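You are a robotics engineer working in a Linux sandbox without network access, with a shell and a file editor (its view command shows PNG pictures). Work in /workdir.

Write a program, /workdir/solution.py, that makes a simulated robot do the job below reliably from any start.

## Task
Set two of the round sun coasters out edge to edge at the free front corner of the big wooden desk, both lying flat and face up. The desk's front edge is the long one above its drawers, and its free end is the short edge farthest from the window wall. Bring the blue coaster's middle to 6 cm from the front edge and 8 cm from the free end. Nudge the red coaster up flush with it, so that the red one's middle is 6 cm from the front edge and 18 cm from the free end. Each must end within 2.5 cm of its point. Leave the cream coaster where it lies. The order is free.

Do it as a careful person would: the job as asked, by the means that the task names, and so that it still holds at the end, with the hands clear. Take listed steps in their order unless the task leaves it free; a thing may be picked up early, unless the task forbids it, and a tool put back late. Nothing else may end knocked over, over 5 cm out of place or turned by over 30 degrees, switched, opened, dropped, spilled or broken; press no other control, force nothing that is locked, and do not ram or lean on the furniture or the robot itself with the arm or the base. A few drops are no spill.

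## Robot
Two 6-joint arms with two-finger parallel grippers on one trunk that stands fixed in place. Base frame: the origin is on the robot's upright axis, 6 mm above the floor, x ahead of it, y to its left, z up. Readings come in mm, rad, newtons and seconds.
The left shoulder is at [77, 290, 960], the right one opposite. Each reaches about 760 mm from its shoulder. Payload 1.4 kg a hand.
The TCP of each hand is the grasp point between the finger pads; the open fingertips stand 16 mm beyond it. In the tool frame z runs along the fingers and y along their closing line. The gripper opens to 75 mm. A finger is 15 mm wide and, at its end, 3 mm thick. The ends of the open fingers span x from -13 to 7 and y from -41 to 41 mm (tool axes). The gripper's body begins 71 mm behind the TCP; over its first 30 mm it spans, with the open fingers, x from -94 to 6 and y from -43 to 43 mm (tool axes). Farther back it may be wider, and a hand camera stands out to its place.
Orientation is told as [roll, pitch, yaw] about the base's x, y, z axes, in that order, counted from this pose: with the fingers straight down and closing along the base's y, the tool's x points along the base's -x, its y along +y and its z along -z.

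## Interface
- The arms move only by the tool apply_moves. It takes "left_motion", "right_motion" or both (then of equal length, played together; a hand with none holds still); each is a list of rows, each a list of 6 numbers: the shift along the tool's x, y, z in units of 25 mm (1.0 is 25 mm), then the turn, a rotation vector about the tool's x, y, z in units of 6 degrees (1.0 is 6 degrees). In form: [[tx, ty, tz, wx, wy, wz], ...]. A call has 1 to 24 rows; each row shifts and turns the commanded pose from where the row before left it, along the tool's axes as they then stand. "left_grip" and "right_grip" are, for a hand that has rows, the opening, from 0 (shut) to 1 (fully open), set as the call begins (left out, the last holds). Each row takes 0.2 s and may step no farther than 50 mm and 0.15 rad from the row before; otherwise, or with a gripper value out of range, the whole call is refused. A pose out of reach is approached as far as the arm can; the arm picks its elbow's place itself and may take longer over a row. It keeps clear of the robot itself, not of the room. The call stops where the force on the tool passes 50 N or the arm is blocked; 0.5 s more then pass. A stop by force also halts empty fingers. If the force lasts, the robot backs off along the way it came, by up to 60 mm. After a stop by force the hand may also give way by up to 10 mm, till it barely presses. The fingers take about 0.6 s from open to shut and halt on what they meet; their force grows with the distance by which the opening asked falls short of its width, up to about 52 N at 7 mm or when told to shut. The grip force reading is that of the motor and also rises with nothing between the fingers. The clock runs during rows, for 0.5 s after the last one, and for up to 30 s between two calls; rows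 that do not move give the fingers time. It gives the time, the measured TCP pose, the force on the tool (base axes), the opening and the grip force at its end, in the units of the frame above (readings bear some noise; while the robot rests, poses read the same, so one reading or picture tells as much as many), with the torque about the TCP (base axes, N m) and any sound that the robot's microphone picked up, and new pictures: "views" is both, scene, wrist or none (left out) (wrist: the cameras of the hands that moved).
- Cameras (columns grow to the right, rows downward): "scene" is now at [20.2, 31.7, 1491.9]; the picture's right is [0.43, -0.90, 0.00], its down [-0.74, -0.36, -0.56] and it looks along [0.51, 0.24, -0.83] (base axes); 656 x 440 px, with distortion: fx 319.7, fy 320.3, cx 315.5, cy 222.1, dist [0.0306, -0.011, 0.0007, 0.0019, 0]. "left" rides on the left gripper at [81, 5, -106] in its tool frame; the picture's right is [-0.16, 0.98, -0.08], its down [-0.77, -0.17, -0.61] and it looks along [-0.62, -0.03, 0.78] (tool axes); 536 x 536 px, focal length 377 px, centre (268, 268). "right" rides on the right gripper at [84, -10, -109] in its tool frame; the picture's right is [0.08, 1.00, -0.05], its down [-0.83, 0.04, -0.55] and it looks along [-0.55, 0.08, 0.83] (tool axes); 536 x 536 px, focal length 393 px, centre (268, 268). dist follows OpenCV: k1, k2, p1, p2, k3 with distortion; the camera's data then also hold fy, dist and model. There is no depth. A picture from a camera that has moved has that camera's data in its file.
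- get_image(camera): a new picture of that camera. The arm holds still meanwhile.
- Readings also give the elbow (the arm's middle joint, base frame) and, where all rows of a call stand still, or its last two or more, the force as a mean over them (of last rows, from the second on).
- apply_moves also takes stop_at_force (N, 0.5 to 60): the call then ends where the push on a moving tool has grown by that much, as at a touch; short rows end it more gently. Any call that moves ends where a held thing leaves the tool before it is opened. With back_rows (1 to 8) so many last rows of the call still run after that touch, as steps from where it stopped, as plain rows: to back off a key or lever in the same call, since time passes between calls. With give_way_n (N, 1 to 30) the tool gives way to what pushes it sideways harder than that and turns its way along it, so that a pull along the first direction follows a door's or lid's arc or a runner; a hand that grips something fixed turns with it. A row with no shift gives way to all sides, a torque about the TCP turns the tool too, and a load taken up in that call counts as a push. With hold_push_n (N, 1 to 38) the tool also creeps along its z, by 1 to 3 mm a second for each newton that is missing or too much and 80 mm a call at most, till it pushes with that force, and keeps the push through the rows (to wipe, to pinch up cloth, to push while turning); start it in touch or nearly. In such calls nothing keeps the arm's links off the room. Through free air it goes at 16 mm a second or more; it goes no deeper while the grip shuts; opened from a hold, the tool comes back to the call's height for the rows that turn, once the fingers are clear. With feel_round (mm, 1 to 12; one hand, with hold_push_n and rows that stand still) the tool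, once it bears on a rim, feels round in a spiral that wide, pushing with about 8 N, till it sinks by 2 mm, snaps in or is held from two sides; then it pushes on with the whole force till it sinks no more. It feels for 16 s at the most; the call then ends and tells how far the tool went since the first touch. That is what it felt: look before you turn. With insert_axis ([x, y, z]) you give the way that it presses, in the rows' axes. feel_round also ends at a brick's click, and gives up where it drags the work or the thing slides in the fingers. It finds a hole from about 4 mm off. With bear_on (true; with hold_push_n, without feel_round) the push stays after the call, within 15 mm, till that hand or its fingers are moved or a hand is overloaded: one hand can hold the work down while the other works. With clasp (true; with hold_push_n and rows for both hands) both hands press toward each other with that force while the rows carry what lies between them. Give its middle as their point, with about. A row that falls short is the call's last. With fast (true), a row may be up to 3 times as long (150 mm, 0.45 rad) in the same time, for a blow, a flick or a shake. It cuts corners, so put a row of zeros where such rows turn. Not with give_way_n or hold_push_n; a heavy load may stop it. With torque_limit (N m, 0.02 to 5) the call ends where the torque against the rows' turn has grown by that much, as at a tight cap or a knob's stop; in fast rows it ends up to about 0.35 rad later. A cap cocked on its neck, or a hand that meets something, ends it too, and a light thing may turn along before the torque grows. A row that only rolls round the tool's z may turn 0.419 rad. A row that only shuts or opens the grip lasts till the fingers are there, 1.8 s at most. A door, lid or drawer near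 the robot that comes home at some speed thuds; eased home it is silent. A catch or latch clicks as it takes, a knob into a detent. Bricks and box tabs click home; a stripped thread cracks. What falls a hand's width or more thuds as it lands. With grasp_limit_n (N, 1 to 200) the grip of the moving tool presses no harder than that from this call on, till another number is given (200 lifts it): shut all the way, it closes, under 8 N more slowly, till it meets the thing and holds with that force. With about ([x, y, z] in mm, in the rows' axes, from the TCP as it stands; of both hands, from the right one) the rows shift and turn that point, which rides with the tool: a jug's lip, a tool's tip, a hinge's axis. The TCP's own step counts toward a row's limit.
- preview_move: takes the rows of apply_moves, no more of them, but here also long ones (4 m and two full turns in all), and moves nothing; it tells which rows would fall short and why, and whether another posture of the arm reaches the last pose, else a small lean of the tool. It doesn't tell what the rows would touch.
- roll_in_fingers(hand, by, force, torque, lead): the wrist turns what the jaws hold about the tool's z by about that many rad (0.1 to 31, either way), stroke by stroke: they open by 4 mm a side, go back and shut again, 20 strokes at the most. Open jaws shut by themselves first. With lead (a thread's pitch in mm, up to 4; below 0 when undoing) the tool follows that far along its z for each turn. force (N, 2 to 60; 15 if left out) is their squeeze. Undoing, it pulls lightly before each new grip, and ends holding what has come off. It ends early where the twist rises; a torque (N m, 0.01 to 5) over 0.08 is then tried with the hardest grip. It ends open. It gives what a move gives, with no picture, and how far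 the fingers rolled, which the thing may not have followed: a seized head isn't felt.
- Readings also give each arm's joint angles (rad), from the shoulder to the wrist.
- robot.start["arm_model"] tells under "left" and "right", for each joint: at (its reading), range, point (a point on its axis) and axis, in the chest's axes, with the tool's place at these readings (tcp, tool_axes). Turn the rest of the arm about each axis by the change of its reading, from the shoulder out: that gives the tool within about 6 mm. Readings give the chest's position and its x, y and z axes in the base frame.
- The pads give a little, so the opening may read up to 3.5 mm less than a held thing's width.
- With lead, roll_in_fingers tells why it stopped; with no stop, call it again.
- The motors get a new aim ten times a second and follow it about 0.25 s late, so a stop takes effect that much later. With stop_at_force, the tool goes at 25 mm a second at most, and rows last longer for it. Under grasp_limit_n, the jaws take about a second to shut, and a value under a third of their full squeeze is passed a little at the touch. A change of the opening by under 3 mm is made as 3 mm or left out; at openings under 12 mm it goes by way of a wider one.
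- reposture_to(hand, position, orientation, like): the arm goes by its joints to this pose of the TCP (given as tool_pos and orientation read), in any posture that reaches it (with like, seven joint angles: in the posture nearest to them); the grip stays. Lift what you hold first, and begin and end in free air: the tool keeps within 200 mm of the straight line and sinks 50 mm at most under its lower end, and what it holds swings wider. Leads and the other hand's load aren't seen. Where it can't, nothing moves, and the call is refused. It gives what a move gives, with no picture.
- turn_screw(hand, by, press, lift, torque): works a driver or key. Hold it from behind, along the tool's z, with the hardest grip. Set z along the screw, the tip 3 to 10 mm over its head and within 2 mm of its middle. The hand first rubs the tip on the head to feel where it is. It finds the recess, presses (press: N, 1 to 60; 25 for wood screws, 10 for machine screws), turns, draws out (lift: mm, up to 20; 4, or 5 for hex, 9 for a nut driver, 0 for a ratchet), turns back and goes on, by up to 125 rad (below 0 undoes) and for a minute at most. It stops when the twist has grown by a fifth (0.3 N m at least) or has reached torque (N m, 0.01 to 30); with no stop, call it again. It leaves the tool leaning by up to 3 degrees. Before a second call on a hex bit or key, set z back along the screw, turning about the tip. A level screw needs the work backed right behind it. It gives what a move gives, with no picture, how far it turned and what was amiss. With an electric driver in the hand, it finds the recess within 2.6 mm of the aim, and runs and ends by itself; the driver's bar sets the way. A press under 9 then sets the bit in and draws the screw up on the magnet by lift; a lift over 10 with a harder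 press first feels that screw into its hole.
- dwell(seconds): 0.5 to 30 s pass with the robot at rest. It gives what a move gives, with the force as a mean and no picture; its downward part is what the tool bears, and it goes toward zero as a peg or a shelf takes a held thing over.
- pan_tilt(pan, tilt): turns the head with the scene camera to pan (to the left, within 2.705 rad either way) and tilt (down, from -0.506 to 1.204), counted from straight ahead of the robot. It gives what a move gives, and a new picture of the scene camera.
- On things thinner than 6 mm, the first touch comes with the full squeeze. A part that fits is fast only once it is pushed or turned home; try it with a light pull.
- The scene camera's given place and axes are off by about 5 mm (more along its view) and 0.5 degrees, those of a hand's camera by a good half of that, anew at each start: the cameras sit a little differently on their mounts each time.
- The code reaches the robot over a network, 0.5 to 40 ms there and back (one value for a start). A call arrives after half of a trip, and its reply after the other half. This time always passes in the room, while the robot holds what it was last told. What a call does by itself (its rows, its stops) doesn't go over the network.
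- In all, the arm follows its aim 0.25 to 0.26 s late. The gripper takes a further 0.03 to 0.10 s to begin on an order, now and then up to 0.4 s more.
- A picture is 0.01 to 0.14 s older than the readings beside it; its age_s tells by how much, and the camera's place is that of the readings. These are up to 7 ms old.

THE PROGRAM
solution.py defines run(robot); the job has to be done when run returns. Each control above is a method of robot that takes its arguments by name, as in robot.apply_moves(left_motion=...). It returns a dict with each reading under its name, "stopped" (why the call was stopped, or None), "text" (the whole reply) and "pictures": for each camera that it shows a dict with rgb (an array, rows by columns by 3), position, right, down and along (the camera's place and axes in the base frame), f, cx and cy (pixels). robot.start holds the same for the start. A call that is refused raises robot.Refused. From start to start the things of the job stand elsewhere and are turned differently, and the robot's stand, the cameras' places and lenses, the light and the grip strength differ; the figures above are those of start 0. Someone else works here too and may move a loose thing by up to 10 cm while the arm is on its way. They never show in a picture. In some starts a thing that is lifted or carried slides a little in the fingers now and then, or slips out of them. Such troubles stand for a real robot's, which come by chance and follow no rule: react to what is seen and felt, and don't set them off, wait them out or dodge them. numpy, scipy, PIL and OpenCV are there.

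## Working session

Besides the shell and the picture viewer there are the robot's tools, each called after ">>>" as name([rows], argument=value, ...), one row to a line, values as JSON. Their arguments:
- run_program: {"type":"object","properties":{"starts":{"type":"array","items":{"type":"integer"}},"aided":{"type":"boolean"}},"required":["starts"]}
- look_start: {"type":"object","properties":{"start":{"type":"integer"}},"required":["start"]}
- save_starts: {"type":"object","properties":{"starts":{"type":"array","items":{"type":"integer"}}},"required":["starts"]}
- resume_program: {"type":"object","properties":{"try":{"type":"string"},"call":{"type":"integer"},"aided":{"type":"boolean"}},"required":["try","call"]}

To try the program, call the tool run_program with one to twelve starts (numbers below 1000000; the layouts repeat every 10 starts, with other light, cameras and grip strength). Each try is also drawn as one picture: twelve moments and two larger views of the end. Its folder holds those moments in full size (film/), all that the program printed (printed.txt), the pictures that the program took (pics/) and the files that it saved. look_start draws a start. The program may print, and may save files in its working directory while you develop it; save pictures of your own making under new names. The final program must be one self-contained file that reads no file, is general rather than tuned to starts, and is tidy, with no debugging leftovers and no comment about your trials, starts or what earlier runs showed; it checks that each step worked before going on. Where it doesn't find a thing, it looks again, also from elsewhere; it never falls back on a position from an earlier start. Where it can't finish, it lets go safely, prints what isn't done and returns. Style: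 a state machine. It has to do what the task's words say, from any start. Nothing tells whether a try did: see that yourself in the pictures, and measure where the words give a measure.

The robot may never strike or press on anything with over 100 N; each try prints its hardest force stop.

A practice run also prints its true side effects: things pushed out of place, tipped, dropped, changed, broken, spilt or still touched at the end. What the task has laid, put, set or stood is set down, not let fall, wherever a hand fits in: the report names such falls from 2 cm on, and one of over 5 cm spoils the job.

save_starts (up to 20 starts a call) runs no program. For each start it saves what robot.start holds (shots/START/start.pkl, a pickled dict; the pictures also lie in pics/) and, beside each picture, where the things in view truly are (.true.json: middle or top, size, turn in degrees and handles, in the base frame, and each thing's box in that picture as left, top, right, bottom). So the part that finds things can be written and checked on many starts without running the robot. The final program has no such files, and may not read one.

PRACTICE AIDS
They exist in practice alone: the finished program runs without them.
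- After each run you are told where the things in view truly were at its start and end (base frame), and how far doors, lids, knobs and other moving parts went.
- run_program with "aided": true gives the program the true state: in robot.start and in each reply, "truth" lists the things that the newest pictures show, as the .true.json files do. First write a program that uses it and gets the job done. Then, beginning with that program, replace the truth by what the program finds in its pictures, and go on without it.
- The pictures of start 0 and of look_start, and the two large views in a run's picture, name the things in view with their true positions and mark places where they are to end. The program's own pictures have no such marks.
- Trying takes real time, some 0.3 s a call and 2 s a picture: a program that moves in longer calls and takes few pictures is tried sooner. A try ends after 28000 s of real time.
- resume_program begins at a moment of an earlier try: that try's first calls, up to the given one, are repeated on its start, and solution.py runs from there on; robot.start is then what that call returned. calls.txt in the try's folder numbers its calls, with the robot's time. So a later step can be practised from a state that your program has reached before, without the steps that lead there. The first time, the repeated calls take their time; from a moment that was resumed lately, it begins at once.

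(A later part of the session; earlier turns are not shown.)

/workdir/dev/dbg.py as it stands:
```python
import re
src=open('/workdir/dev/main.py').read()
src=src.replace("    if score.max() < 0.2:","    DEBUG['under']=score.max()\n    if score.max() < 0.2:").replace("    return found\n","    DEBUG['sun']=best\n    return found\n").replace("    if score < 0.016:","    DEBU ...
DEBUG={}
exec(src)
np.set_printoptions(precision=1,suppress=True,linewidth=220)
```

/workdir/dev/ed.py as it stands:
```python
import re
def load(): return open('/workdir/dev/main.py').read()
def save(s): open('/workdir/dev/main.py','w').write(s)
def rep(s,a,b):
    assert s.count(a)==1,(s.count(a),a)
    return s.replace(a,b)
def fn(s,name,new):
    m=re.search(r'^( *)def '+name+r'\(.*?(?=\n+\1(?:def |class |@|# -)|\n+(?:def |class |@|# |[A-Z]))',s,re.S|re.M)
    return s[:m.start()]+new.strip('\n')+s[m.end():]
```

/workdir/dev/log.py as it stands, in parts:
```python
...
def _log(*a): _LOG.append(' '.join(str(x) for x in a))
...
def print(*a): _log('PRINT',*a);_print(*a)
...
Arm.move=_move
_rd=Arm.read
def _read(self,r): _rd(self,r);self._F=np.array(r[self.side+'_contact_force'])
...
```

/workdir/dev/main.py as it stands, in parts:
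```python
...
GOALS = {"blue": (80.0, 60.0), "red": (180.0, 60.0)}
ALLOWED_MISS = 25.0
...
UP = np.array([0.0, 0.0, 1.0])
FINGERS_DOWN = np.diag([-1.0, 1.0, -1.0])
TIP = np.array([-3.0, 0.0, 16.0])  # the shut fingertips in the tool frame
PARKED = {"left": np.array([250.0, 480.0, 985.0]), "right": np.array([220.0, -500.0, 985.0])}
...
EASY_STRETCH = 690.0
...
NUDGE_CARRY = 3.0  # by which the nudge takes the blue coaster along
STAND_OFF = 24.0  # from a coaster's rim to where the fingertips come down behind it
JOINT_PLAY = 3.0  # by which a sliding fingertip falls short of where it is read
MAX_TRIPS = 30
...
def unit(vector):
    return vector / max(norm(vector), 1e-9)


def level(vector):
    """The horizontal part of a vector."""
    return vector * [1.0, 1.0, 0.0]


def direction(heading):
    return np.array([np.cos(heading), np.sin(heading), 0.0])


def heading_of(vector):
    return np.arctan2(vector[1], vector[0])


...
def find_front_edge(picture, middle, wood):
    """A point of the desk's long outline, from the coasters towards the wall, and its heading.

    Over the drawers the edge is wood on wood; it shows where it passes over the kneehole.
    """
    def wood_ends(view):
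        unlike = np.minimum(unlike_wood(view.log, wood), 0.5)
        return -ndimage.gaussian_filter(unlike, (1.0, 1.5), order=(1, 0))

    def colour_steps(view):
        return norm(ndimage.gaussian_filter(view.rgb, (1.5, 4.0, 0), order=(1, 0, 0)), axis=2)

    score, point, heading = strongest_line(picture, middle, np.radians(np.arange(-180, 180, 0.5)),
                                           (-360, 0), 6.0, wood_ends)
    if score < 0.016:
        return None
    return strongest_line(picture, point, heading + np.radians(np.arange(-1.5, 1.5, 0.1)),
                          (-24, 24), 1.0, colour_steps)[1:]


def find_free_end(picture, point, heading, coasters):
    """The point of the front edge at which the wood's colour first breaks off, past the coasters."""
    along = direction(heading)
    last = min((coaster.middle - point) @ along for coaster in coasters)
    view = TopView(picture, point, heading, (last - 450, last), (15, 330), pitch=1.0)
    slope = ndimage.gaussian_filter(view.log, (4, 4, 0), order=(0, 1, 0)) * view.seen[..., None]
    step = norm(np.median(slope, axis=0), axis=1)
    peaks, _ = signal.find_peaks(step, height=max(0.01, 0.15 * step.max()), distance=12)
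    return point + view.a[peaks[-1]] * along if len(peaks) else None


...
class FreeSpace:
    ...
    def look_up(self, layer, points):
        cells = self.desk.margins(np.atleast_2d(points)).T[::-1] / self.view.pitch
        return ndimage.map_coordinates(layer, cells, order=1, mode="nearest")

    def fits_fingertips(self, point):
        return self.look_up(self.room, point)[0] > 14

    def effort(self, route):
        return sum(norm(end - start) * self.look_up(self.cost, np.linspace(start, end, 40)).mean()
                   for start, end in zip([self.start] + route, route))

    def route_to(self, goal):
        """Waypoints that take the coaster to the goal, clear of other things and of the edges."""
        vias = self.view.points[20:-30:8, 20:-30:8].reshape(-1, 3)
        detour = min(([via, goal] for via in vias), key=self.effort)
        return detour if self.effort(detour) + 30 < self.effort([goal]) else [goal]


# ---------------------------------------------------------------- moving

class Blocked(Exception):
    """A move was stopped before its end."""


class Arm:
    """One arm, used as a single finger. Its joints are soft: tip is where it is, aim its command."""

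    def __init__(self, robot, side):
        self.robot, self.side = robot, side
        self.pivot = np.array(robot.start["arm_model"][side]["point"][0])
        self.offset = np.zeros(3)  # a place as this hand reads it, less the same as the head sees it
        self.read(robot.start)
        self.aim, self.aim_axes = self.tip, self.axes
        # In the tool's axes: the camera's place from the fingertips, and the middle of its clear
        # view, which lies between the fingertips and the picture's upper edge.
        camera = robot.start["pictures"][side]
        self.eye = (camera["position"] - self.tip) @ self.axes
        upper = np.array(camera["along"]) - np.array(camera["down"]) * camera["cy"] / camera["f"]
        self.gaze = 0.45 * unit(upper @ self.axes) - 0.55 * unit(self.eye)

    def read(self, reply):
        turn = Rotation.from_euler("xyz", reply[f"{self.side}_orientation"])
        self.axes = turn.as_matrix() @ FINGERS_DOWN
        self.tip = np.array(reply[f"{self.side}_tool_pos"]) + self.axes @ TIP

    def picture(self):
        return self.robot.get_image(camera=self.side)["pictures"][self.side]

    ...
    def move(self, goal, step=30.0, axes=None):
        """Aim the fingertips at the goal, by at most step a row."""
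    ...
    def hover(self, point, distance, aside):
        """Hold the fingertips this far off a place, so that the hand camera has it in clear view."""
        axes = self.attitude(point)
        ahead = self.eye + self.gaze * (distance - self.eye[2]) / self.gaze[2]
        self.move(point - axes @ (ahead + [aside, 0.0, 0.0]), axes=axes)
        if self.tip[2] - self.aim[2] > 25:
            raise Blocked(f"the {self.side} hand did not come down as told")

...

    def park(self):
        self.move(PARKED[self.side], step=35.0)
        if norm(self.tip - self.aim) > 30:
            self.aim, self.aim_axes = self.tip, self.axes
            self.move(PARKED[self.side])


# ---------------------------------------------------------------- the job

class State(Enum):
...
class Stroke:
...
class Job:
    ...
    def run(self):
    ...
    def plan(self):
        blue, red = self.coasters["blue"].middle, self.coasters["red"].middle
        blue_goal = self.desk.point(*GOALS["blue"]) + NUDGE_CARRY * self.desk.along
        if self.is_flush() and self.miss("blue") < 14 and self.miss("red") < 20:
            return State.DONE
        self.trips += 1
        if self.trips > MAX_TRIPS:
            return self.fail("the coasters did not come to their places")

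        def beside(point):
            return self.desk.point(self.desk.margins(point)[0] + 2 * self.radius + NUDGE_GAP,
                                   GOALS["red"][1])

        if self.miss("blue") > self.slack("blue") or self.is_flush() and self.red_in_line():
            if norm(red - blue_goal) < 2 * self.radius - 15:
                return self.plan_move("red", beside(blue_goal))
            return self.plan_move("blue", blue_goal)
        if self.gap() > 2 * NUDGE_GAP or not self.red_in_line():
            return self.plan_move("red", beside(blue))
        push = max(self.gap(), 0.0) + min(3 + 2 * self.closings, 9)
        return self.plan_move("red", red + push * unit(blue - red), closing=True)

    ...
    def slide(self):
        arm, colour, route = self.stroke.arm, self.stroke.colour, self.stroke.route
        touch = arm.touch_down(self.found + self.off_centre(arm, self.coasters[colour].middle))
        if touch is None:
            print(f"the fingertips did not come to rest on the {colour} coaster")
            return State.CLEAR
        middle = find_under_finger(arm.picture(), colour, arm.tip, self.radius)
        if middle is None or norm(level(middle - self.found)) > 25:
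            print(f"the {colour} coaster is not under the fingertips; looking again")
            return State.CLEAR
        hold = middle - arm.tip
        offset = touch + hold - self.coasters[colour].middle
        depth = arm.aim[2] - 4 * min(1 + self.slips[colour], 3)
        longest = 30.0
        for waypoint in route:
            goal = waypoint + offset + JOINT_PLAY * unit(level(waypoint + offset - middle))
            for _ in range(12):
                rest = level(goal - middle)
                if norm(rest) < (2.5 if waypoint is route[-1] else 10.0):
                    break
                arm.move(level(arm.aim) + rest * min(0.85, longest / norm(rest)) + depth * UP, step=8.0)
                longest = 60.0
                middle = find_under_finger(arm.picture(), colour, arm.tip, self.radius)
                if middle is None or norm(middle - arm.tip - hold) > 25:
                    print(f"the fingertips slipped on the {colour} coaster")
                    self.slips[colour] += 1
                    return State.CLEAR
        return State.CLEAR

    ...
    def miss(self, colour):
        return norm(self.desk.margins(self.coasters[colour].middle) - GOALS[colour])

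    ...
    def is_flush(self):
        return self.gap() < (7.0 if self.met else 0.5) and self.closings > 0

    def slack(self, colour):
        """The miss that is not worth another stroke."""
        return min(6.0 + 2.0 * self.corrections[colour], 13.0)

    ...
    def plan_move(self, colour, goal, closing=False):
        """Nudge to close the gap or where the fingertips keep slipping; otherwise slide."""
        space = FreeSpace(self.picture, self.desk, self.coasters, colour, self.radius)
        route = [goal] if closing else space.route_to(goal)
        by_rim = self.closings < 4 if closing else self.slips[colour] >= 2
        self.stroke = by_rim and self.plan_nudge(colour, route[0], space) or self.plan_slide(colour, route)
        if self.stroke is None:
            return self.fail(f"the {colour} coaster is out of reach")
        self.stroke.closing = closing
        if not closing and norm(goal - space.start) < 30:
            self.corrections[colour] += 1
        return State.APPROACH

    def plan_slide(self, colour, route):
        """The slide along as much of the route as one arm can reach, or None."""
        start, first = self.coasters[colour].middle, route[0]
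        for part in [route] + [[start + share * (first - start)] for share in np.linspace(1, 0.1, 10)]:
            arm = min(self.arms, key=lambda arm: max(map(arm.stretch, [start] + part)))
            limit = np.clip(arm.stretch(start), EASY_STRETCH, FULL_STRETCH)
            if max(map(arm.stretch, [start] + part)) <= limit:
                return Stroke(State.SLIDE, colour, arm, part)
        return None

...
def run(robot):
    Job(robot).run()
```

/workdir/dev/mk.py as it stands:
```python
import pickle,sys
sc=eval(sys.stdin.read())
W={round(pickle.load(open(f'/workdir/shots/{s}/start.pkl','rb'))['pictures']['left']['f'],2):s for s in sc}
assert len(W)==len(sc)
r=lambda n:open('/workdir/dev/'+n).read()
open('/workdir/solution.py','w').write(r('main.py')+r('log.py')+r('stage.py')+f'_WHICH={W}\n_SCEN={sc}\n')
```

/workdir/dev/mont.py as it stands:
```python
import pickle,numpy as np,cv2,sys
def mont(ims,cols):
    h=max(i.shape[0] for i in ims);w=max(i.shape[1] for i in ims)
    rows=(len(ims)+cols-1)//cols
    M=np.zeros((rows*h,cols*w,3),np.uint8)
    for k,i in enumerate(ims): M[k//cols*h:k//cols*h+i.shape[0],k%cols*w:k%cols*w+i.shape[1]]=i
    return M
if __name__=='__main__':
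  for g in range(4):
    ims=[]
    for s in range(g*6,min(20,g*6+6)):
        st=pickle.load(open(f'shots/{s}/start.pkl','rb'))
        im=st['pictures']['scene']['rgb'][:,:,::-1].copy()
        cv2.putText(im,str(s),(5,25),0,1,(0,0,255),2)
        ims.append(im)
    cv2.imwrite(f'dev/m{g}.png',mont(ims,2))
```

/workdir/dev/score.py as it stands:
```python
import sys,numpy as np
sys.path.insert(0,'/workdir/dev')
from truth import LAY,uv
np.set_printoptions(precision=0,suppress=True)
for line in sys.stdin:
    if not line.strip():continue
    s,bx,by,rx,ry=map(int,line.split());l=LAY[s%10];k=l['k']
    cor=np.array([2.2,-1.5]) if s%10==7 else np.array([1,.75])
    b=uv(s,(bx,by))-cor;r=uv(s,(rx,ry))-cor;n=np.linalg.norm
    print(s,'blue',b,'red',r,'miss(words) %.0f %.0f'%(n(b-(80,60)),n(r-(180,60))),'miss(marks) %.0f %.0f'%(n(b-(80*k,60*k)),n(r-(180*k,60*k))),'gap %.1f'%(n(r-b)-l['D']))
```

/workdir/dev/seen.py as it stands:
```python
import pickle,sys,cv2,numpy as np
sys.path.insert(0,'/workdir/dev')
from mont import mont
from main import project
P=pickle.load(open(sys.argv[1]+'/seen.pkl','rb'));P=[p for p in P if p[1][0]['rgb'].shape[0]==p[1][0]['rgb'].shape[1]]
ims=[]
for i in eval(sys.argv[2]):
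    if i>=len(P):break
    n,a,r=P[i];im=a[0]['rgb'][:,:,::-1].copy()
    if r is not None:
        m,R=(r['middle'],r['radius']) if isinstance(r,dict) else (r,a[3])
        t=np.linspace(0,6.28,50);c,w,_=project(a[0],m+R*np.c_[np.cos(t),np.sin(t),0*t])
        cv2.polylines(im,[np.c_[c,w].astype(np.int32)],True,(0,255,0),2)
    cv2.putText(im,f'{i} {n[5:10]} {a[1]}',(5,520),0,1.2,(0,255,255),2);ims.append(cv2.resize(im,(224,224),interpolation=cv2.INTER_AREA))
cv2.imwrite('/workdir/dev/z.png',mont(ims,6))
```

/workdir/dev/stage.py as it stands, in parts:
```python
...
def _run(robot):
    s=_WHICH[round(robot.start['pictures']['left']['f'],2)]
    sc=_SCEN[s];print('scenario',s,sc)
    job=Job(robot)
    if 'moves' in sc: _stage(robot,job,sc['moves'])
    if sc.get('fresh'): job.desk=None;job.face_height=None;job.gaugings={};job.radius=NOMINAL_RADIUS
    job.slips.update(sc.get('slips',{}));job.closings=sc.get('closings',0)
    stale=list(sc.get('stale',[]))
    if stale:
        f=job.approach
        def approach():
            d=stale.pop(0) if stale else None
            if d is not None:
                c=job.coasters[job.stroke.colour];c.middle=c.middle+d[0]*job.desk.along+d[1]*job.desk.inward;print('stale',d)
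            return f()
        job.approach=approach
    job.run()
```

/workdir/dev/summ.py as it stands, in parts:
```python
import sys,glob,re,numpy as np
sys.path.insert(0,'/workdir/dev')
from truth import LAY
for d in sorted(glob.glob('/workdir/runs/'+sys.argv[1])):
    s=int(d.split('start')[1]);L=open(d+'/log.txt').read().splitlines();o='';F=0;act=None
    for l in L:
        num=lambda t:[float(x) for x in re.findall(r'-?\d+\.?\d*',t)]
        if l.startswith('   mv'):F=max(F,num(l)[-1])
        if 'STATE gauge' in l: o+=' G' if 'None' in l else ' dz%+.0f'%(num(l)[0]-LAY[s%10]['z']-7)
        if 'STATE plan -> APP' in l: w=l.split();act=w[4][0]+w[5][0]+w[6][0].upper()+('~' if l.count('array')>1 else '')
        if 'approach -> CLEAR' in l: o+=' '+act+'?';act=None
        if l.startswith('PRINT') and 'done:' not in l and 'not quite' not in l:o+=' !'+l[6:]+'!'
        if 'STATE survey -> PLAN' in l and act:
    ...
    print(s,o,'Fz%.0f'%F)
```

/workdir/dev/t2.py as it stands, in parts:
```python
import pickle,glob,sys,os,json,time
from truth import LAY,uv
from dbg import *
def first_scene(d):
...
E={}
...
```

```bash
cd /workdir/dev && cp main.py v4.py && cat > e6.py <<'E'
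from ed import *
s=load()
s=rep(s,'''        return -ndimage.gaussian_filter(unlike, (1.0, 1.5), order=(1, 0))
''','''        wood_within = 1 - 2 * np.max([np.roll(unlike, -rows, axis=0) for rows in (3, 5, 7)], axis=0)
        return -ndimage.gaussian_filter(unlike, (1.0, 1.5), order=(1, 0)) * wood_within
''')
s=rep(s,'score < 0.016','score < 0.009')
s=rep(s,'''        return detour if self.effort(detour) + 30 < self.effort([goal]) else [goal]
''','''        return detour if self.effort(detour) + 30 < self.effort([goal]) else [goal]

    def pushes_along(self, route):
        """Free places to which one short push can take the coaster, the most direct first."""
        path = np.array([self.start] + route)
        gone = np.r_[0.0, np.cumsum(norm(np.diff(path, axis=0), axis=1))]
        step = np.array([np.interp(LONGEST_NUDGE, gone, axis) for axis in path.T]) - self.start
        ends = [self.start + np.cos(turn) * norm(step) * direction(heading_of(step) + turn)
                for turn in (0.0, 0.3, -0.3, 0.6, -0.6, 0.9, -0.9)]
        needed = min(self.radius, self.look_up(self.room, self.start)[0]) - 5
        return [end for end in ends if self.look_up(self.room, end)[0] > needed]
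''')
s=rep(s,'''STAND_OFF = 24.0 ''','''LONGEST_NUDGE = 45.0
STAND_OFF = 24.0 ''')
s=rep(s,'''        if self.is_flush() and self.miss("blue") < 14 and self.miss("red") < 20:
''','''        near_enough = np.interp(self.trips, [0, MAX_TRIPS], [ALLOWED_MISS / 2, ALLOWED_MISS])
        if self.is_flush() and max(map(self.miss, GOALS)) < near_enough:
''')
s=rep(s,'self.corrections[colour], 13.0)','self.corrections[colour], 18.0)')
s=rep(s,'''        route = [goal] if closing else space.route_to(goal)
        by_rim = self.closings < 4 if closing else self.slips[colour] >= 2
        self.stroke = by_rim and self.plan_nudge(colour, route[0], space) or self.plan_slide(colour, route)
''','''        if closing:
            route = [goal]
            pushes = route if self.closings < 4 else []
        else:
            route = space.route_to(goal)
            pushes = space.pushes_along(route) if self.slips[colour] >= 2 else []
        self.stroke = self.plan_nudge(colour, pushes, space) or self.plan_slide(colour, route)
''')
s=fn(s,'plan_nudge','''
    def plan_nudge(self, colour, pushes, space):
        """The first push that can be made, by the arm that hides least of what lies ahead, or None."""
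        start = self.coasters[colour].middle
        for end in pushes:
            way = unit(end - start)
            first, last = start - (self.radius + STAND_OFF) * way, end - self.radius * way
            arms = [arm for arm in self.arms if max(map(arm.stretch, (first, last))) < EASY_STRETCH]
            if arms and space.fits_fingertips(first):
                arm = max(arms, key=lambda arm: unit(level(last - arm.pivot)) @ way)
                return Stroke(State.NUDGE, colour, arm, [end])
        return None
''')
save(s)
E
python e6.py && sed -i 's/0\.016/0.009/g' dbg.py && python t2.py '004*' '007*' | cut -c1-48 | paste - - - && sed -n '/def plan(self/,/def approach/p' main.py && awk 'length>100{print FILENAME": "FNR": "length}' main.py
```

```text
0 [-0.3 -1.5] [-1.2 -0.7] yaw 0.0 dD -2.5 front 	1 [ 2.4 -1.8] [ 1.1 -1.2] yaw 0.7 dD -0.9 front 	17 [-2.5  3.3] [-1.   1.5] yaw 0.4 dD 0.4 front 
19 [-2.8  1.8] [-3.4  1.3] yaw 0.5 dD -1.8 front	2 [3.3 0.1] [5.7 0.4] yaw -0.1 dD -0.1 front 20 	3 [-5.7 -0.6] [-6.  -0.1] yaw -0.1 dD -2.3 front
4 [0.8 0.2] [-0.3 -0.4] yaw -0.5 dD -1.7 front 2	5 [-0.8 -0.9] [-2.2 -0.3] yaw -0.1 dD -2.0 front	6 [2.5 0.6] [3.7 1. ] yaw 0.1 dD -1.1 front 16 e
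7 [-2.5  3.6] [-1.5  1.2] yaw 0.1 dD -1.5 front 	8 [-4.7 -0.3] [-4.   0.2] yaw 0.3 dD -1.3 front 	9 [-3.8 -3. ] [-7.  -1.8] yaw 0.2 dD -2.9 front 
22 [ 1.3 -1.2] [ 0.6 -0.9] yaw -0.1 dD -1.4 fron	24 [0.8 0. ] [ 0.1 -0.4] yaw -0.0 dD -2.0 front 	25 [3.2 0.4] [4.2 0.8] yaw -0.4 dD -0.4 front 19
26 [0.5 0. ] [2.  1.2] yaw -0.0 dD -1.1 front 18	27 [-6.5  2.1] [-8.3  0.3] yaw 0.6 dD -2.2 front	28 [-5.7 -1. ] [-4.1 -0.4] yaw -0.0 dD -0.5 fron
29 [1.2 0.3] [ 3.3 -0.4] yaw 0.0 dD 0.2 front 22	33 [ 2.3 -0.2] [4.1 0.2] yaw 0.3 dD -1.2 front 1	
    def plan(self):
        blue, red = self.coasters["blue"].middle, self.coasters["red"].middle
        blue_goal = self.desk.point(*GOALS["blue"]) + NUDGE_CARRY * self.desk.along
        near_enough = np.interp(self.trips, [0, MAX_TRIPS], [ALLOWED_MISS / 2, ALLOWED_MISS])
        if self.is_flush() and max(map(self.miss, GOALS)) < near_enough:
            return State.DONE
        self.trips += 1
        if self.trips > MAX_TRIPS:
            return self.fail("the coasters did not come to their places")

        def beside(point):
            return self.desk.point(self.desk.margins(point)[0] + 2 * self.radius + NUDGE_GAP,
                                   GOALS["red"][1])

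        if self.miss("blue") > self.slack("blue") or self.is_flush() and self.red_in_line():
            if norm(red - blue_goal) < 2 * self.radius - 15:
                return self.plan_move("red", beside(blue_goal))
            return self.plan_move("blue", blue_goal)
        if self.gap() > 2 * NUDGE_GAP or not self.red_in_line():
            return self.plan_move("red", beside(blue))
        push = max(self.gap(), 0.0) + min(3 + 2 * self.closings, 9)
        return self.plan_move("red", red + push * unit(blue - red), closing=True)

    def approach(self):
main.py: 306: 101
main.py: 396: 101
main.py: 401: 101
main.py: 467: 101
main.py: 673: 104
main.py: 794: 103
main.py: 802: 103
```

```bash
cd /workdir/dev && cat > e7.py <<'E'
from ed import *
s=load()
s=rep(s,'''"""The point of the front edge at which the wood's colour first breaks off, past the coasters."""''','''"""The point of the front edge at which the top's colour breaks off, past the coasters."""''')
s=rep(s,'''"""One arm, used as a single finger. Its joints are soft: tip is where it is, aim its command."""''','''"""One soft-jointed arm, used as a single finger: tip is where that is, aim its command."""''')
s=rep(s,'''# a place as this hand reads it, less the same as the head sees it''','''# a place as this hand reads it, less as the head sees it''')
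s=rep(s,'''"""Hold the fingertips this far off a place, so that the hand camera has it in clear view."""''','''"""Hold the fingertips this far off a place, which the hand camera has in clear view."""''')
s=rep(s,'''                arm.move(level(arm.aim) + rest * min(0.85, longest / norm(rest)) + depth * UP, step=8.0)
''','''                leg = rest * min(0.85, longest / norm(rest))
                arm.move(level(arm.aim) + leg + depth * UP, step=8.0)
''')
s=rep(s,'''        for part in [route] + [[start + share * (first - start)] for share in np.linspace(1, 0.1, 10)]:
''','''        shortened = [[start + share * (first - start)] for share in np.linspace(1, 0.1, 10)]
        for part in [route] + shortened:
''')
s=rep(s,'''"""The first push that can be made, by the arm that hides least of what lies ahead, or None."""''','''"""The first feasible push, by the arm that hides least of what lies ahead, or None."""''')
save(s)
E
python e7.py; awk 'length>100{print FILENAME": "FNR": "length}' main.py
python - <<'E'
s=open('stage.py').read()
s=s.replace("    job.run()\n","""    if 'stops' in sc:
        class R:
            n=0
            def __getattr__(self,k): return getattr(robot,k)
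            def apply_moves(self,**k):
                R.n+=1
                if -R.n in sc['stops']: k={a:(b if 'grip' in a else [[9,0,0,0,0,0]]) for a,b in k.items()}
                if R.n in sc['stops']:
                    k={a:(b if 'grip' in a else b[:(len(b)+1)//2]) for a,b in k.items()}
                    r=dict(robot.apply_moves(**k));r['stopped']='injected';return r
                return robot.apply_moves(**k)
        for a in job.arms: a.robot=R()
    if 'blind' in sc:
        g=job.look_from;cnt=[0]
        def look_from(pose):
            cnt[0]+=1;r=g(pose)
            if cnt[0] in sc['blind']: print('blind at',pose,r);return False
            return r
        job.look_from=look_from
    job.run()
""")
open('stage.py','w').write(s)
E
python mk.py <<'E'
{5:dict(slips={'blue':2,'red':2}),
 7:dict(slips={'blue':2,'red':2}),
 4:dict(moves=[('blue',(190,30))],slips={'blue':2,'red':2}),
 1:dict(stops=[4,22,-50]),
 8:dict(stops=[12,47,90]),
 2:dict(blind=[1,2,6,7,8]),
 9:dict(blind=[1,2,3,7,8,9,10]),
 3:dict(blind=[3,4,5,6,7,8]),
}
E
```

```text
(no output)
```

>>> run_program(starts=[5,7,4,1,8,2,9,3])

```text
start 5: the program ran to its end; ended at 413 s after 406 calls; force stops 0; side effects: none; picture: runs/012_start5/film.png
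truly, at the start (base frame, mm): coaster middle [464.0, 49.0, 788.0], turned -133.0 degrees; desk top top [1119.0, 274.0, 784.0], turned -133.0 degrees; coaster middle [523.0, 180.0, 788.0], turned -20.0 degrees; blunt pencil middle [494.0, -172.0, 788.0], turned -92.0 degrees; blunt pencil middle [578.0, -190.0, 788.0], turned -125.0 degrees; old backup disc middle [592.0, -300.0, 785.0], turned -133.0 degrees; top right desk drawer middle [507.0, -18.0, 613.0], slid to 0.0 (shut 0.0, open 307.0); expired member card middle [679.0, -170.0, 785.0], turned -138.0 degrees; coaster middle [660.0, 80.0, 788.0], turned -133.0 degrees
truly, at the end (base frame, mm): coaster middle [334.0, -59.0, 788.0], turned -133.0 degrees; desk top top [1119.0, 274.0, 784.0], turned -133.0 degrees; coaster middle [396.0, 17.0, 788.0], turned -25.0 degrees
truly, parts that move: top right desk drawer slides from 0 (shut) to 307 (open) mm: 0 at the start, 0 to 0 on the way, 0 at the end; middle right desk drawer slides from 0 (shut) to 307 (open) mm: 0 at the start, 0 to 0 on the way, 0 at the end
scenario 5 {'slips': {'blue': 2, 'red': 2}}
done: the blue coaster lies 59 mm from the front edge and 83 mm from the free end
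done: the red coaster lies 54 mm from the front edge and 180 mm from the free end
done: they lie edge to edge

start 7: the program ran to its end; ended at 459 s after 451 calls; force stops 0; side effects: none; picture: runs/012_start7/film.png
truly, at the start (base frame, mm): coaster middle [609.0, -81.0, 796.0], turned -104.0 degrees; desk top top [979.0, 567.0, 792.0], turned -93.0 degrees; coaster middle [596.0, 178.0, 796.0], turned -162.0 degrees
truly, at the end (base frame, mm): coaster middle [574.0, -193.0, 796.0], turned -111.0 degrees; desk top top [979.0, 567.0, 792.0], turned -93.0 degrees; coaster middle [576.0, -93.0, 796.0], turned -174.0 degrees
truly, parts that move: top right desk drawer slides from 0 (shut) to 308 (open) mm: 0 at the start, 0 to 0 on the way, 0 at the end; middle right desk drawer slides from 0 (shut) to 308 (open) mm: 0 at the start, 0 to 0 on the way, 0 at the end
scenario 7 {'slips': {'blue': 2, 'red': 2}}
done: the blue coaster lies 59 mm from the front edge and 77 mm from the free end
done: the red coaster lies 55 mm from the front edge and 179 mm from the free end
done: they lie edge to edge

start 4: the program ran to its end; ended at 451 s after 456 calls; force stops 0; side effects: none; picture: runs/012_start4/film.png
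truly, at the start (base frame, mm): coaster middle [458.0, -1.0, 779.0], turned -44.0 degrees; desk top top [1109.0, 338.0, 775.0], turned -130.0 degrees; coaster middle [561.0, 207.0, 779.0], turned 67.0 degrees; blunt pencil middle [572.0, -139.0, 779.0], turned -130.0 degrees; blunt pencil middle [577.0, -73.0, 779.0], turned -134.0 degrees; old backup disc middle [611.0, -258.0, 776.0], turned -130.0 degrees; expired member card middle [670.0, -139.0, 776.0], turned -125.0 degrees; top right desk drawer middle [513.0, 19.0, 605.0], slid to 0.0 (shut 0.0, open 306.0); coaster middle [661.0, 123.0, 779.0], turned -130.0 degrees
truly, at the end (base frame, mm): coaster middle [334.0, -34.0, 779.0], turned -37.0 degrees; desk top top [1109.0, 338.0, 775.0], turned -130.0 degrees; coaster middle [399.0, 39.0, 779.0], turned 58.0 degrees
truly, parts that move: top right desk drawer slides from 0 (shut) to 306 (open) mm: 0 at the start, 0 to 0 on the way, 0 at the end; middle right desk drawer slides from 0 (shut) to 306 (open) mm: 0 at the start, 0 to 0 on the way, 0 at the end
scenario 4 {'moves': [('blue', (190, 30))], 'slips': {'blue': 2, 'red': 2}}
staged
done: the blue coaster lies 54 mm from the front edge and 73 mm from the free end
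done: the red coaster lies 57 mm from the front edge and 170 mm from the free end
done: they lie edge to edge

start 1: the program ran to its end; ended at 311 s after 301 calls; force stops 0; side effects: none; picture: runs/012_start1/film.png
truly, at the start (base frame, mm): coaster middle [414.0, -57.0, 736.0], turned -144.0 degrees; desk top top [1084.0, 153.0, 733.0], turned -137.0 degrees; coaster middle [538.0, 74.0, 736.0], turned -146.0 degrees; blunt pencil middle [509.0, -177.0, 736.0], turned -102.0 degrees; blunt pencil middle [539.0, -254.0, 736.0], turned -126.0 degrees; old backup disc middle [556.0, -337.0, 734.0], turned -137.0 degrees; expired member card middle [624.0, -235.0, 733.0], turned -132.0 degrees; coaster middle [647.0, 8.0, 736.0], turned -137.0 degrees; top right desk drawer middle [498.0, -71.0, 575.0], slid to 0.0 (shut 0.0, open 284.0); junk postcard middle [690.0, -292.0, 733.0], turned -140.0 degrees; letter middle [707.0, -99.0, 734.0], turned -135.0 degrees
truly, at the end (base frame, mm): coaster middle [349.0, -94.0, 736.0], turned -170.0 degrees; desk top top [1084.0, 153.0, 733.0], turned -137.0 degrees; coaster middle [419.0, -30.0, 736.0], turned -166.0 degrees
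truly, parts that move: top right desk drawer slides from 0 (shut) to 284 (open) mm: 0 at the start, 0 to 0 on the way, 0 at the end; middle right desk drawer slides from 0 (shut) to 284 (open) mm: 0 at the start, 0 to 0 on the way, 0 at the end
scenario 1 {'stops': [4, 22, -50]}
gauge broke off: the left arm was stopped: injected
slide broke off: the right arm was stopped: injected
the blue coaster is not under the fingertips; looking again
slide broke off: row 1 steps farther than a row can; nothing moved
the blue coaster is not under the fingertips; looking again
the blue coaster is not under the fingertips; looking again
the blue coaster is not under the fingertips; looking again
the blue coaster is not under the fingertips; looking again
done: the blue coaster lies 61 mm from the front edge and 87 mm from the free end
done: the red coaster lies 61 mm from the front edge and 182 mm from the free end
done: they lie edge to edge

start 8: the program ran to its end; ended at 186 s after 179 calls; force stops 0; side effects: none; picture: runs/012_start8/film.png
truly, at the start (base frame, mm): coaster middle [484.0, 7.0, 754.0], turned -143.0 degrees; desk top top [1132.0, 209.0, 750.0], turned -137.0 degrees; coaster middle [573.0, 124.0, 754.0], turned -143.0 degrees; blunt pencil middle [508.0, -118.0, 754.0], turned -175.0 degrees; blunt pencil middle [567.0, -177.0, 754.0], turned -137.0 degrees; old backup disc middle [590.0, -293.0, 751.0], turned -137.0 degrees; expired member card middle [660.0, -188.0, 751.0], turned -132.0 degrees; top right desk drawer middle [531.0, -20.0, 588.0], slid to 0.0 (shut 0.0, open 291.0); junk postcard middle [727.0, -247.0, 751.0], turned -140.0 degrees; coaster middle [683.0, 61.0, 754.0], turned -137.0 degrees; letter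 middle [745.0, -49.0, 751.0], turned -135.0 degrees
truly, at the end (base frame, mm): coaster middle [372.0, -44.0, 754.0], turned -157.0 degrees; desk top top [1132.0, 209.0, 750.0], turned -137.0 degrees; coaster middle [440.0, 23.0, 754.0], turned -158.0 degrees
truly, parts that move: top right desk drawer slides from 0 (shut) to 291 (open) mm: 0 at the start, 0 to 0 on the way, 0 at the end; middle right desk drawer slides from 0 (shut) to 291 (open) mm: 0 at the start, 0 to 0 on the way, 0 at the end
scenario 8 {'stops': [12, 47, 90]}
slide broke off: the left arm was stopped: injected
slide broke off: the left arm was stopped: injected
approach broke off: the left arm was stopped: injected
done: the blue coaster lies 60 mm from the front edge and 76 mm from the free end
done: the red coaster lies 57 mm from the front edge and 171 mm from the free end
done: they lie edge to edge

start 2: the program ran to its end; ended at 140 s after 133 calls; force stops 0; side effects: none; picture: runs/012_start2/film.png
truly, at the start (base frame, mm): coaster middle [473.0, 93.0, 799.0], turned 56.0 degrees; desk top top [1121.0, 360.0, 795.0], turned -131.0 degrees; coaster middle [581.0, 232.0, 799.0], turned -29.0 degrees; blunt pencil middle [561.0, -37.0, 799.0], turned -130.0 degrees; blunt pencil middle [585.0, -121.0, 799.0], turned -137.0 degrees; coaster middle [669.0, 151.0, 799.0], turned -131.0 degrees; old backup disc middle [614.0, -231.0, 796.0], turned -131.0 degrees; top right desk drawer middle [519.0, 48.0, 625.0], slid to 0.0 (shut 0.0, open 307.0); expired member card middle [675.0, -113.0, 796.0], turned -126.0 degrees
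truly, at the end (base frame, mm): coaster middle [355.0, 4.0, 799.0], turned 36.0 degrees; desk top top [1121.0, 360.0, 795.0], turned -131.0 degrees; coaster middle [414.0, 82.0, 799.0], turned -54.0 degrees
truly, parts that move: top right desk drawer slides from 0 (shut) to 307 (open) mm: 0 at the start, 0 to 0 on the way, 0 at the end; middle right desk drawer slides from 0 (shut) to 307 (open) mm: 0 at the start, 0 to 0 on the way, 0 at the end
scenario 2 {'blind': [1, 2, 6, 7, 8]}
blind at (0.1, 0.9) True
blind at (0.1, 0.9) True
blind at (0.35, 0.8) True
blind at (0.1, 0.9) True
blind at (0.35, 0.8) True
done: the blue coaster lies 62 mm from the front edge and 81 mm from the free end
done: the red coaster lies 57 mm from the front edge and 177 mm from the free end
done: they lie edge to edge

start 9: the program ran to its end; ended at 145 s after 143 calls; force stops 0; side effects: none; picture: runs/012_start9/film.png
truly, at the start (base frame, mm): coaster middle [601.0, -36.0, 789.0], turned -16.0 degrees; desk top top [954.0, 592.0, 785.0], turned -96.0 degrees; coaster middle [565.0, 183.0, 789.0], turned 79.0 degrees; coaster middle [699.0, 159.0, 789.0], turned -96.0 degrees
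truly, at the end (base frame, mm): coaster middle [520.0, -146.0, 789.0], turned -26.0 degrees; desk top top [954.0, 592.0, 785.0], turned -96.0 degrees; coaster middle [529.0, -45.0, 789.0], turned 58.0 degrees
truly, parts that move: top right desk drawer slides from 0 (shut) to 310 (open) mm: 0 at the start, 0 to 0 on the way, 0 at the end; middle right desk drawer slides from 0 (shut) to 310 (open) mm: 0 at the start, 0 to 0 on the way, 0 at the end
scenario 9 {'blind': [1, 2, 3, 7, 8, 9, 10]}
blind at (0.1, 0.9) True
blind at (0.1, 0.9) True
blind at (0.35, 0.8) True
blind at (-0.2, 1.0) True
blind at (0.1, 0.9) True
blind at (0.35, 0.8) True
blind at (-0.2, 1.0) True
done: the blue coaster lies 63 mm from the front edge and 82 mm from the free end
done: the red coaster lies 60 mm from the front edge and 184 mm from the free end
done: they lie edge to edge

start 3: the program ran to its end; ended at 191 s after 189 calls; force stops 0; side effects: none; picture: runs/012_start3/film.png
truly, at the start (base frame, mm): coaster middle [474.0, 6.0, 770.0], turned 40.0 degrees; desk top top [1155.0, 209.0, 766.0], turned -137.0 degrees; coaster middle [640.0, 196.0, 770.0], turned 126.0 degrees; blunt pencil middle [565.0, -169.0, 770.0], turned -138.0 degrees; blunt pencil middle [580.0, -185.0, 770.0], turned -137.0 degrees; top right desk drawer middle [543.0, -25.0, 601.0], slid to 0.0 (shut 0.0, open 297.0); old backup disc middle [604.0, -304.0, 767.0], turned -137.0 degrees; expired member card middle [675.0, -197.0, 767.0], turned -132.0 degrees; coaster middle [698.0, 57.0, 770.0], turned -137.0 degrees
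truly, at the end (base frame, mm): coaster middle [379.0, -47.0, 770.0], turned 39.0 degrees; desk top top [1155.0, 209.0, 766.0], turned -137.0 degrees; coaster middle [453.0, 19.0, 770.0], turned 100.0 degrees
truly, parts that move: top right desk drawer slides from 0 (shut) to 297 (open) mm: 0 at the start, 0 to 0 on the way, 0 at the end; middle right desk drawer slides from 0 (shut) to 297 (open) mm: 0 at the start, 0 to 0 on the way, 0 at the end
scenario 3 {'blind': [3, 4, 5, 6, 7, 8]}
blind at (0.1, 0.9) True
blind at (0.1, 0.9) True
blind at (0.35, 0.8) True
blind at (-0.2, 1.0) True
blind at (0.6, 1.0) True
blind at (-0.5, 0.8) True
done: the blue coaster lies 57 mm from the front edge and 81 mm from the free end
done: the red coaster lies 59 mm from the front edge and 178 mm from the free end
done: they lie edge to edge
```

```bash
cd /workdir/dev && python score.py <<'E'
5 334 -59 396 17
7 574 -193 576 -93
4 334 -34 399 39
1 349 -94 419 -30
8 372 -44 440 23
2 355 4 414 82
9 520 -146 529 -45
3 379 -47 453 19
E
python summ.py '012*' | sed 's/![^!]*!//g'; grep -n -B16 -A3 -m1 'not under the fingertips' ../runs/012_start1/log.txt | cut -c1-130; grep -n -B3 -A4 'broke off' ../runs/012_start1/log.txt | cut -c1-130; python seen.py ../runs/012_start1 "range(6,24)"
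```

```text
5 blue [81. 60.] red [179.  54.] miss(words) 1 6 miss(marks) 2 10 gap -0.9
7 blue [78. 55.] red [178.  52.] miss(words) 5 9 miss(marks) 9 14 gap -2.0
4 blue [72. 56.] red [170.  59.] miss(words) 9 10 miss(marks) 12 16 gap -2.3
1 blue [86. 63.] red [181.  64.] miss(words) 7 4 miss(marks) 11 11 gap -0.2
8 blue [84. 61.] red [179.  58.] miss(words) 4 2 miss(marks) 6 3 gap -1.5
2 blue [88. 64.] red [186.  58.] miss(words) 9 6 miss(marks) 6 4 gap -3.2
9 blue [87. 59.] red [188.  58.] miss(words) 7 8 miss(marks) 5 5 gap -2.6
3 blue [86. 59.] red [185.  61.] miss(words) 6 5 miss(marks) 6 5 gap -0.8
1    G dz+3  SbR(160,77)  SbR(174,76)  SbR(192,75)  SbR(204,74)  SbR(223,74)  SbR(243,74)  SbR(262,74) SbL(87,65) SbR(91,56) SbR(89,61) SrL(202,63) NrL(182,61) gap1.2M Fz11
2     G dz+15    SbL(84,62) SrL(209,60) NrL(177,57) gap-2.7M Fz8
3   G dz+7       SbR(86,57) SbR(84,57) SrL(207,54) SrL(196,62) NrL(178,59) gap0.4M Fz8
4   G dz+8  NbL(162,35) gap142.9 NbL(141,43) gap163.3 NbL(100,46) gap203.1 NbL(80,54) gap222.1 NrL(354,72) gap176.3 NrL(307,68) gap129.1 NrL(262,64) gap84.2 NrL(219,61) gap41.1 NrL(194,59) gap15.8 NrL(170,57) gap-0.3M Fz11
5   G dz-4 NbL(202,76) gap90.3 NbL(155,69) gap135.6 NbL(111,64) gap178.6 NbL(85,59) gap204.2 NrL(346,45) gap163.6 NrL(305,55) gap122.4 NrL(259,55) gap76.7 NrL(212,56) gap29.9 NrL(180,54) gap-0.1M Fz10
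7   G dz-13 NbL(154,73) gap200.4 NbL(111,60) gap243.0 NbL(80,59) gap274.3 NrL(412,55) gap229.3 NrL(372,55) gap188.3 NrL(328,54) gap144.2 NrL(286,53) gap102.9 NrL(242,52) gap59.3 NrL(200,53) gap16.5 NrL(195,56) gap11.7 NrL(179,55) gap-1.0M Fz9
8   G dz+4  SbL(193,98) SbL(84,61)  SrL(330,69) SrL(192,52) SrL(193,58)  NrL(193,58) gap13.8 NrL(171,57) gap-0.6M Fz12
9      G dz-7     SbR(85,62) SrL(202,56) NrL(184,60) gap0.1M Fz6
59-STATE plan -> APPROACH SLIDE blue right [array([83., 60.])]
60-   mv r tip [371.5 -73.6 870.4] lag [-10.9  -7.5 -14.3] F [-4.4 -3.9 -0.5]
61-  see find_coaster {'middle': array([410. , -59.6, 736.9]), 'radius': 46.68666666666667}
62-   mv r tip [395.2 -82.5 811.3] lag [-10.2  -5.2 -11.6] F [0.1 0.3 2.1]
63-  see find_coaster {'middle': array([410.8, -61.6, 738.2]), 'radius': 46.19}
64-STATE approach -> SLIDE offset [12.5 -0.5 -6.1]
65-   mv r tip [397.1 -70.4 746.4] lag [-14.2  -8.6 -12.7] F [ 0.5 -0.2  3.3]
66-   mv r tip [399.  -68.7 738.2] lag [-19.4 -11.2 -16. ] F [-2.8 -1.6  1. ]
67-   mv r tip [408.9 -63.1 738. ] lag [-15.7  -9.  -11.2] F [-3.5 -2.7  2.9]
68-   mv r tip [415.7 -58.7 737.3] lag [-10.   -5.2  -6.9] F [-2.4 -2.3  5.5]
69-   mv r tip [419.  -56.5 737.1] lag [-4.5 -1.5 -2.1] F [1.2 0.2 4.4]
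70-   mv r tip [420.1 -55.1 737. ] lag [0.5 2.5 2.9] F [-1.5 -1.3  6.6]
71-   mv r tip [421.5 -53.4 736.4] lag [6.3 7.6 7.2] F [2.2 0.4 8.3]
72-   mv r tip [422.5 -53.  736.2] lag [12.3 12.2 12. ] F [0.6 0.6 9.1]
73-   mv r tip [423.8 -51.7 735.8] lag [19.3 17.9 16.6] F [ 2.1  0.9 10.5]
74-  see find_under_finger [13.1 10.9  0. ]
75:PRINT the blue coaster is not under the fingertips; looking again
76-STATE slide -> CLEAR 
77-   mv r tip [423.9 -49.1 736.6] lag [0.1 2.6 0.8] F [-2.4 -1.4  5.6]
78-   mv r tip [405.8 -60.6 770.9] lag [-18.   -8.9 -24.9] F [-0.8  0.  -4. ]
7-STATE survey -> GAUGE 
8-   mv l tip [403.2  30.2 884.1] lag [-2.4  4.5  0.1] F [-4.6  4.5 -0.2]
9-  see find_coaster {'middle': array([ 407.3, -106.4,  681.4]), 'radius': 59.400000000000006}
10:PRINT gauge broke off: the left arm was stopped: injected
11-   mv l tip [247.1 477.8 981.8] lag [-2.9 -2.2 -3.2] F [-2.7 -3.4 -4. ]
12-STATE clear -> SURVEY 
13-  see find_coaster {'middle': array([391.4, -60.4, 760. ]), 'radius': 45.4925}
14-  see find_coaster {'middle': array([513.3,  64.1, 760. ]), 'radius': 42.67500000000001}
--
48-   mv r tip [412.  -62.7 737.9] lag [3.  0.6 3.9] F [-0.7 -1.4  1.4]
49-   mv r tip [415.6 -60.9 737.6] lag [6.4 2.2 8.7] F [-2.6 -0.9  3.2]
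50-   mv r tip [420.4 -58.6 737.1] lag [12.6  5.2 13.2] F [-5.9 -3.4  5.1]
51:PRINT slide broke off: the right arm was stopped: injected
52-   mv r tip [422.2 -56.2 736.9] lag [0.  0.1 0.1] F [0.  0.1 5.2]
53-   mv r tip [404.2 -65.1 772.9] lag [-18.   -8.8 -23.8] F [-1.2 -1.1 -2.6]
54-   mv r tip [ 217.4 -498.9  993.8] lag [-2.6  1.1  8.8] F [ 0.6  4.1 -3.7]
55-STATE clear -> SURVEY 
--
95-   mv r tip [431.2 -43.7 736.5] lag [1.1 3.7 2.8] F [-2.8 -1.9  6.8]
96-   mv r tip [432.1 -43.1 736.4] lag [6.9 7.8 7.7] F [0.4 1.4 7.7]
97-   mv r tip [433.4 -42.5 736. ] lag [13.5 12.2 12.3] F [0.5 0.5 8.5]
98:PRINT slide broke off: row 1 steps farther than a row can; nothing moved
99-   mv r tip [433.2 -39.6 736.7] lag [-0.2  2.9  0.7] F [ 0.2 -0.8  6.1]
100-   mv r tip [415.1 -50.5 771.3] lag [-18.3  -8.  -24.7] F [-1.5 -1.5 -3.4]
101-   mv r tip [ 220.4 -498.5  991.9] lag [0.4 1.5 6.9] F [ 0.5 -2.1  0.3]
102-STATE clear -> SURVEY 
```

View /workdir/dev/z.png

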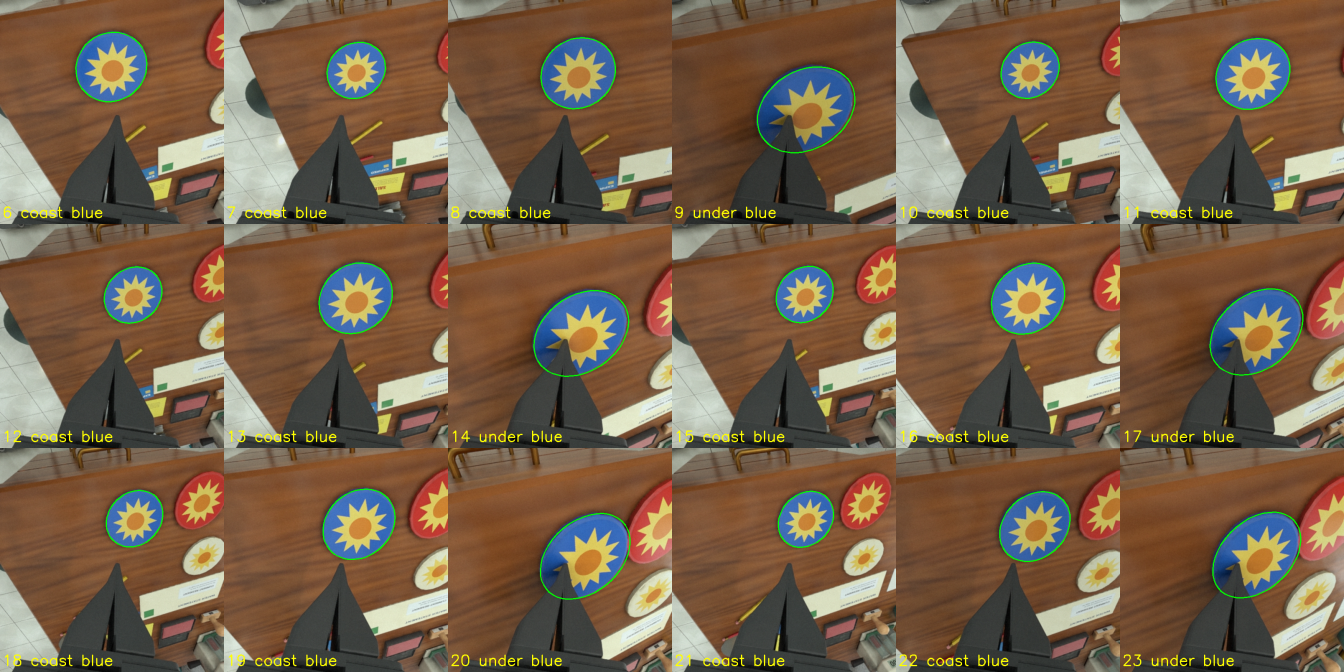

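```bash
cd /workdir/dev && python - <<'E'
import pickle
s=pickle.load(open('/workdir/shots/1/start.pkl','rb'));print([k for k in s if 'left' in k])
from ed import *
s=load()
s=rep(s,'''+ self.axes @ TIP

    def picture''','''+ self.axes @ TIP
        self.joints = list(reply[f"{self.side}_joint angles"])

    def picture''')
s=fn(s,'park','''
    def park(self):
        """Go aside and set the command anew there: rows are relative, and a stop drops some."""
        self.move(PARKED[self.side], step=35.0)
        turn = Rotation.from_matrix(self.aim_axes @ FINGERS_DOWN)
        self.read(self.robot.reposture_to(
            hand=self.side, position=(self.aim - self.aim_axes @ TIP).tolist(),
            orientation=turn.as_euler("xyz").tolist(), like=self.joints))
''')
save(s)
l=open('log.py').read()
if '_pk' not in l:
    l=l.replace("_rd=Arm.read","_pk=Arm.park\ndef _park(self): _pk(self);_log('   parked',self.side[0],'lag',self.tip-self.aim,'rot',np.degrees(Rotation.from_matrix(self.axes@self.aim_axes.T).as_rotvec()),np.round(self.joints,2).tolist())\nArm.park=_park\n_rd=Arm.read")
    open('log.py','w').write(l)
E
python mk.py <<'E'
{1:dict(stops=[4,22,-50]),
 8:dict(stops=[12,47,90]),
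 7:dict(stops=[22,52]),
 2:dict(),
}
E
```

```text
['left_tool_pos', 'left_orientation', 'left_contact_force', 'left_ft_torque', 'left_width', 'left_gripper_force', 'left_joint angles', 'left_elbow']
```

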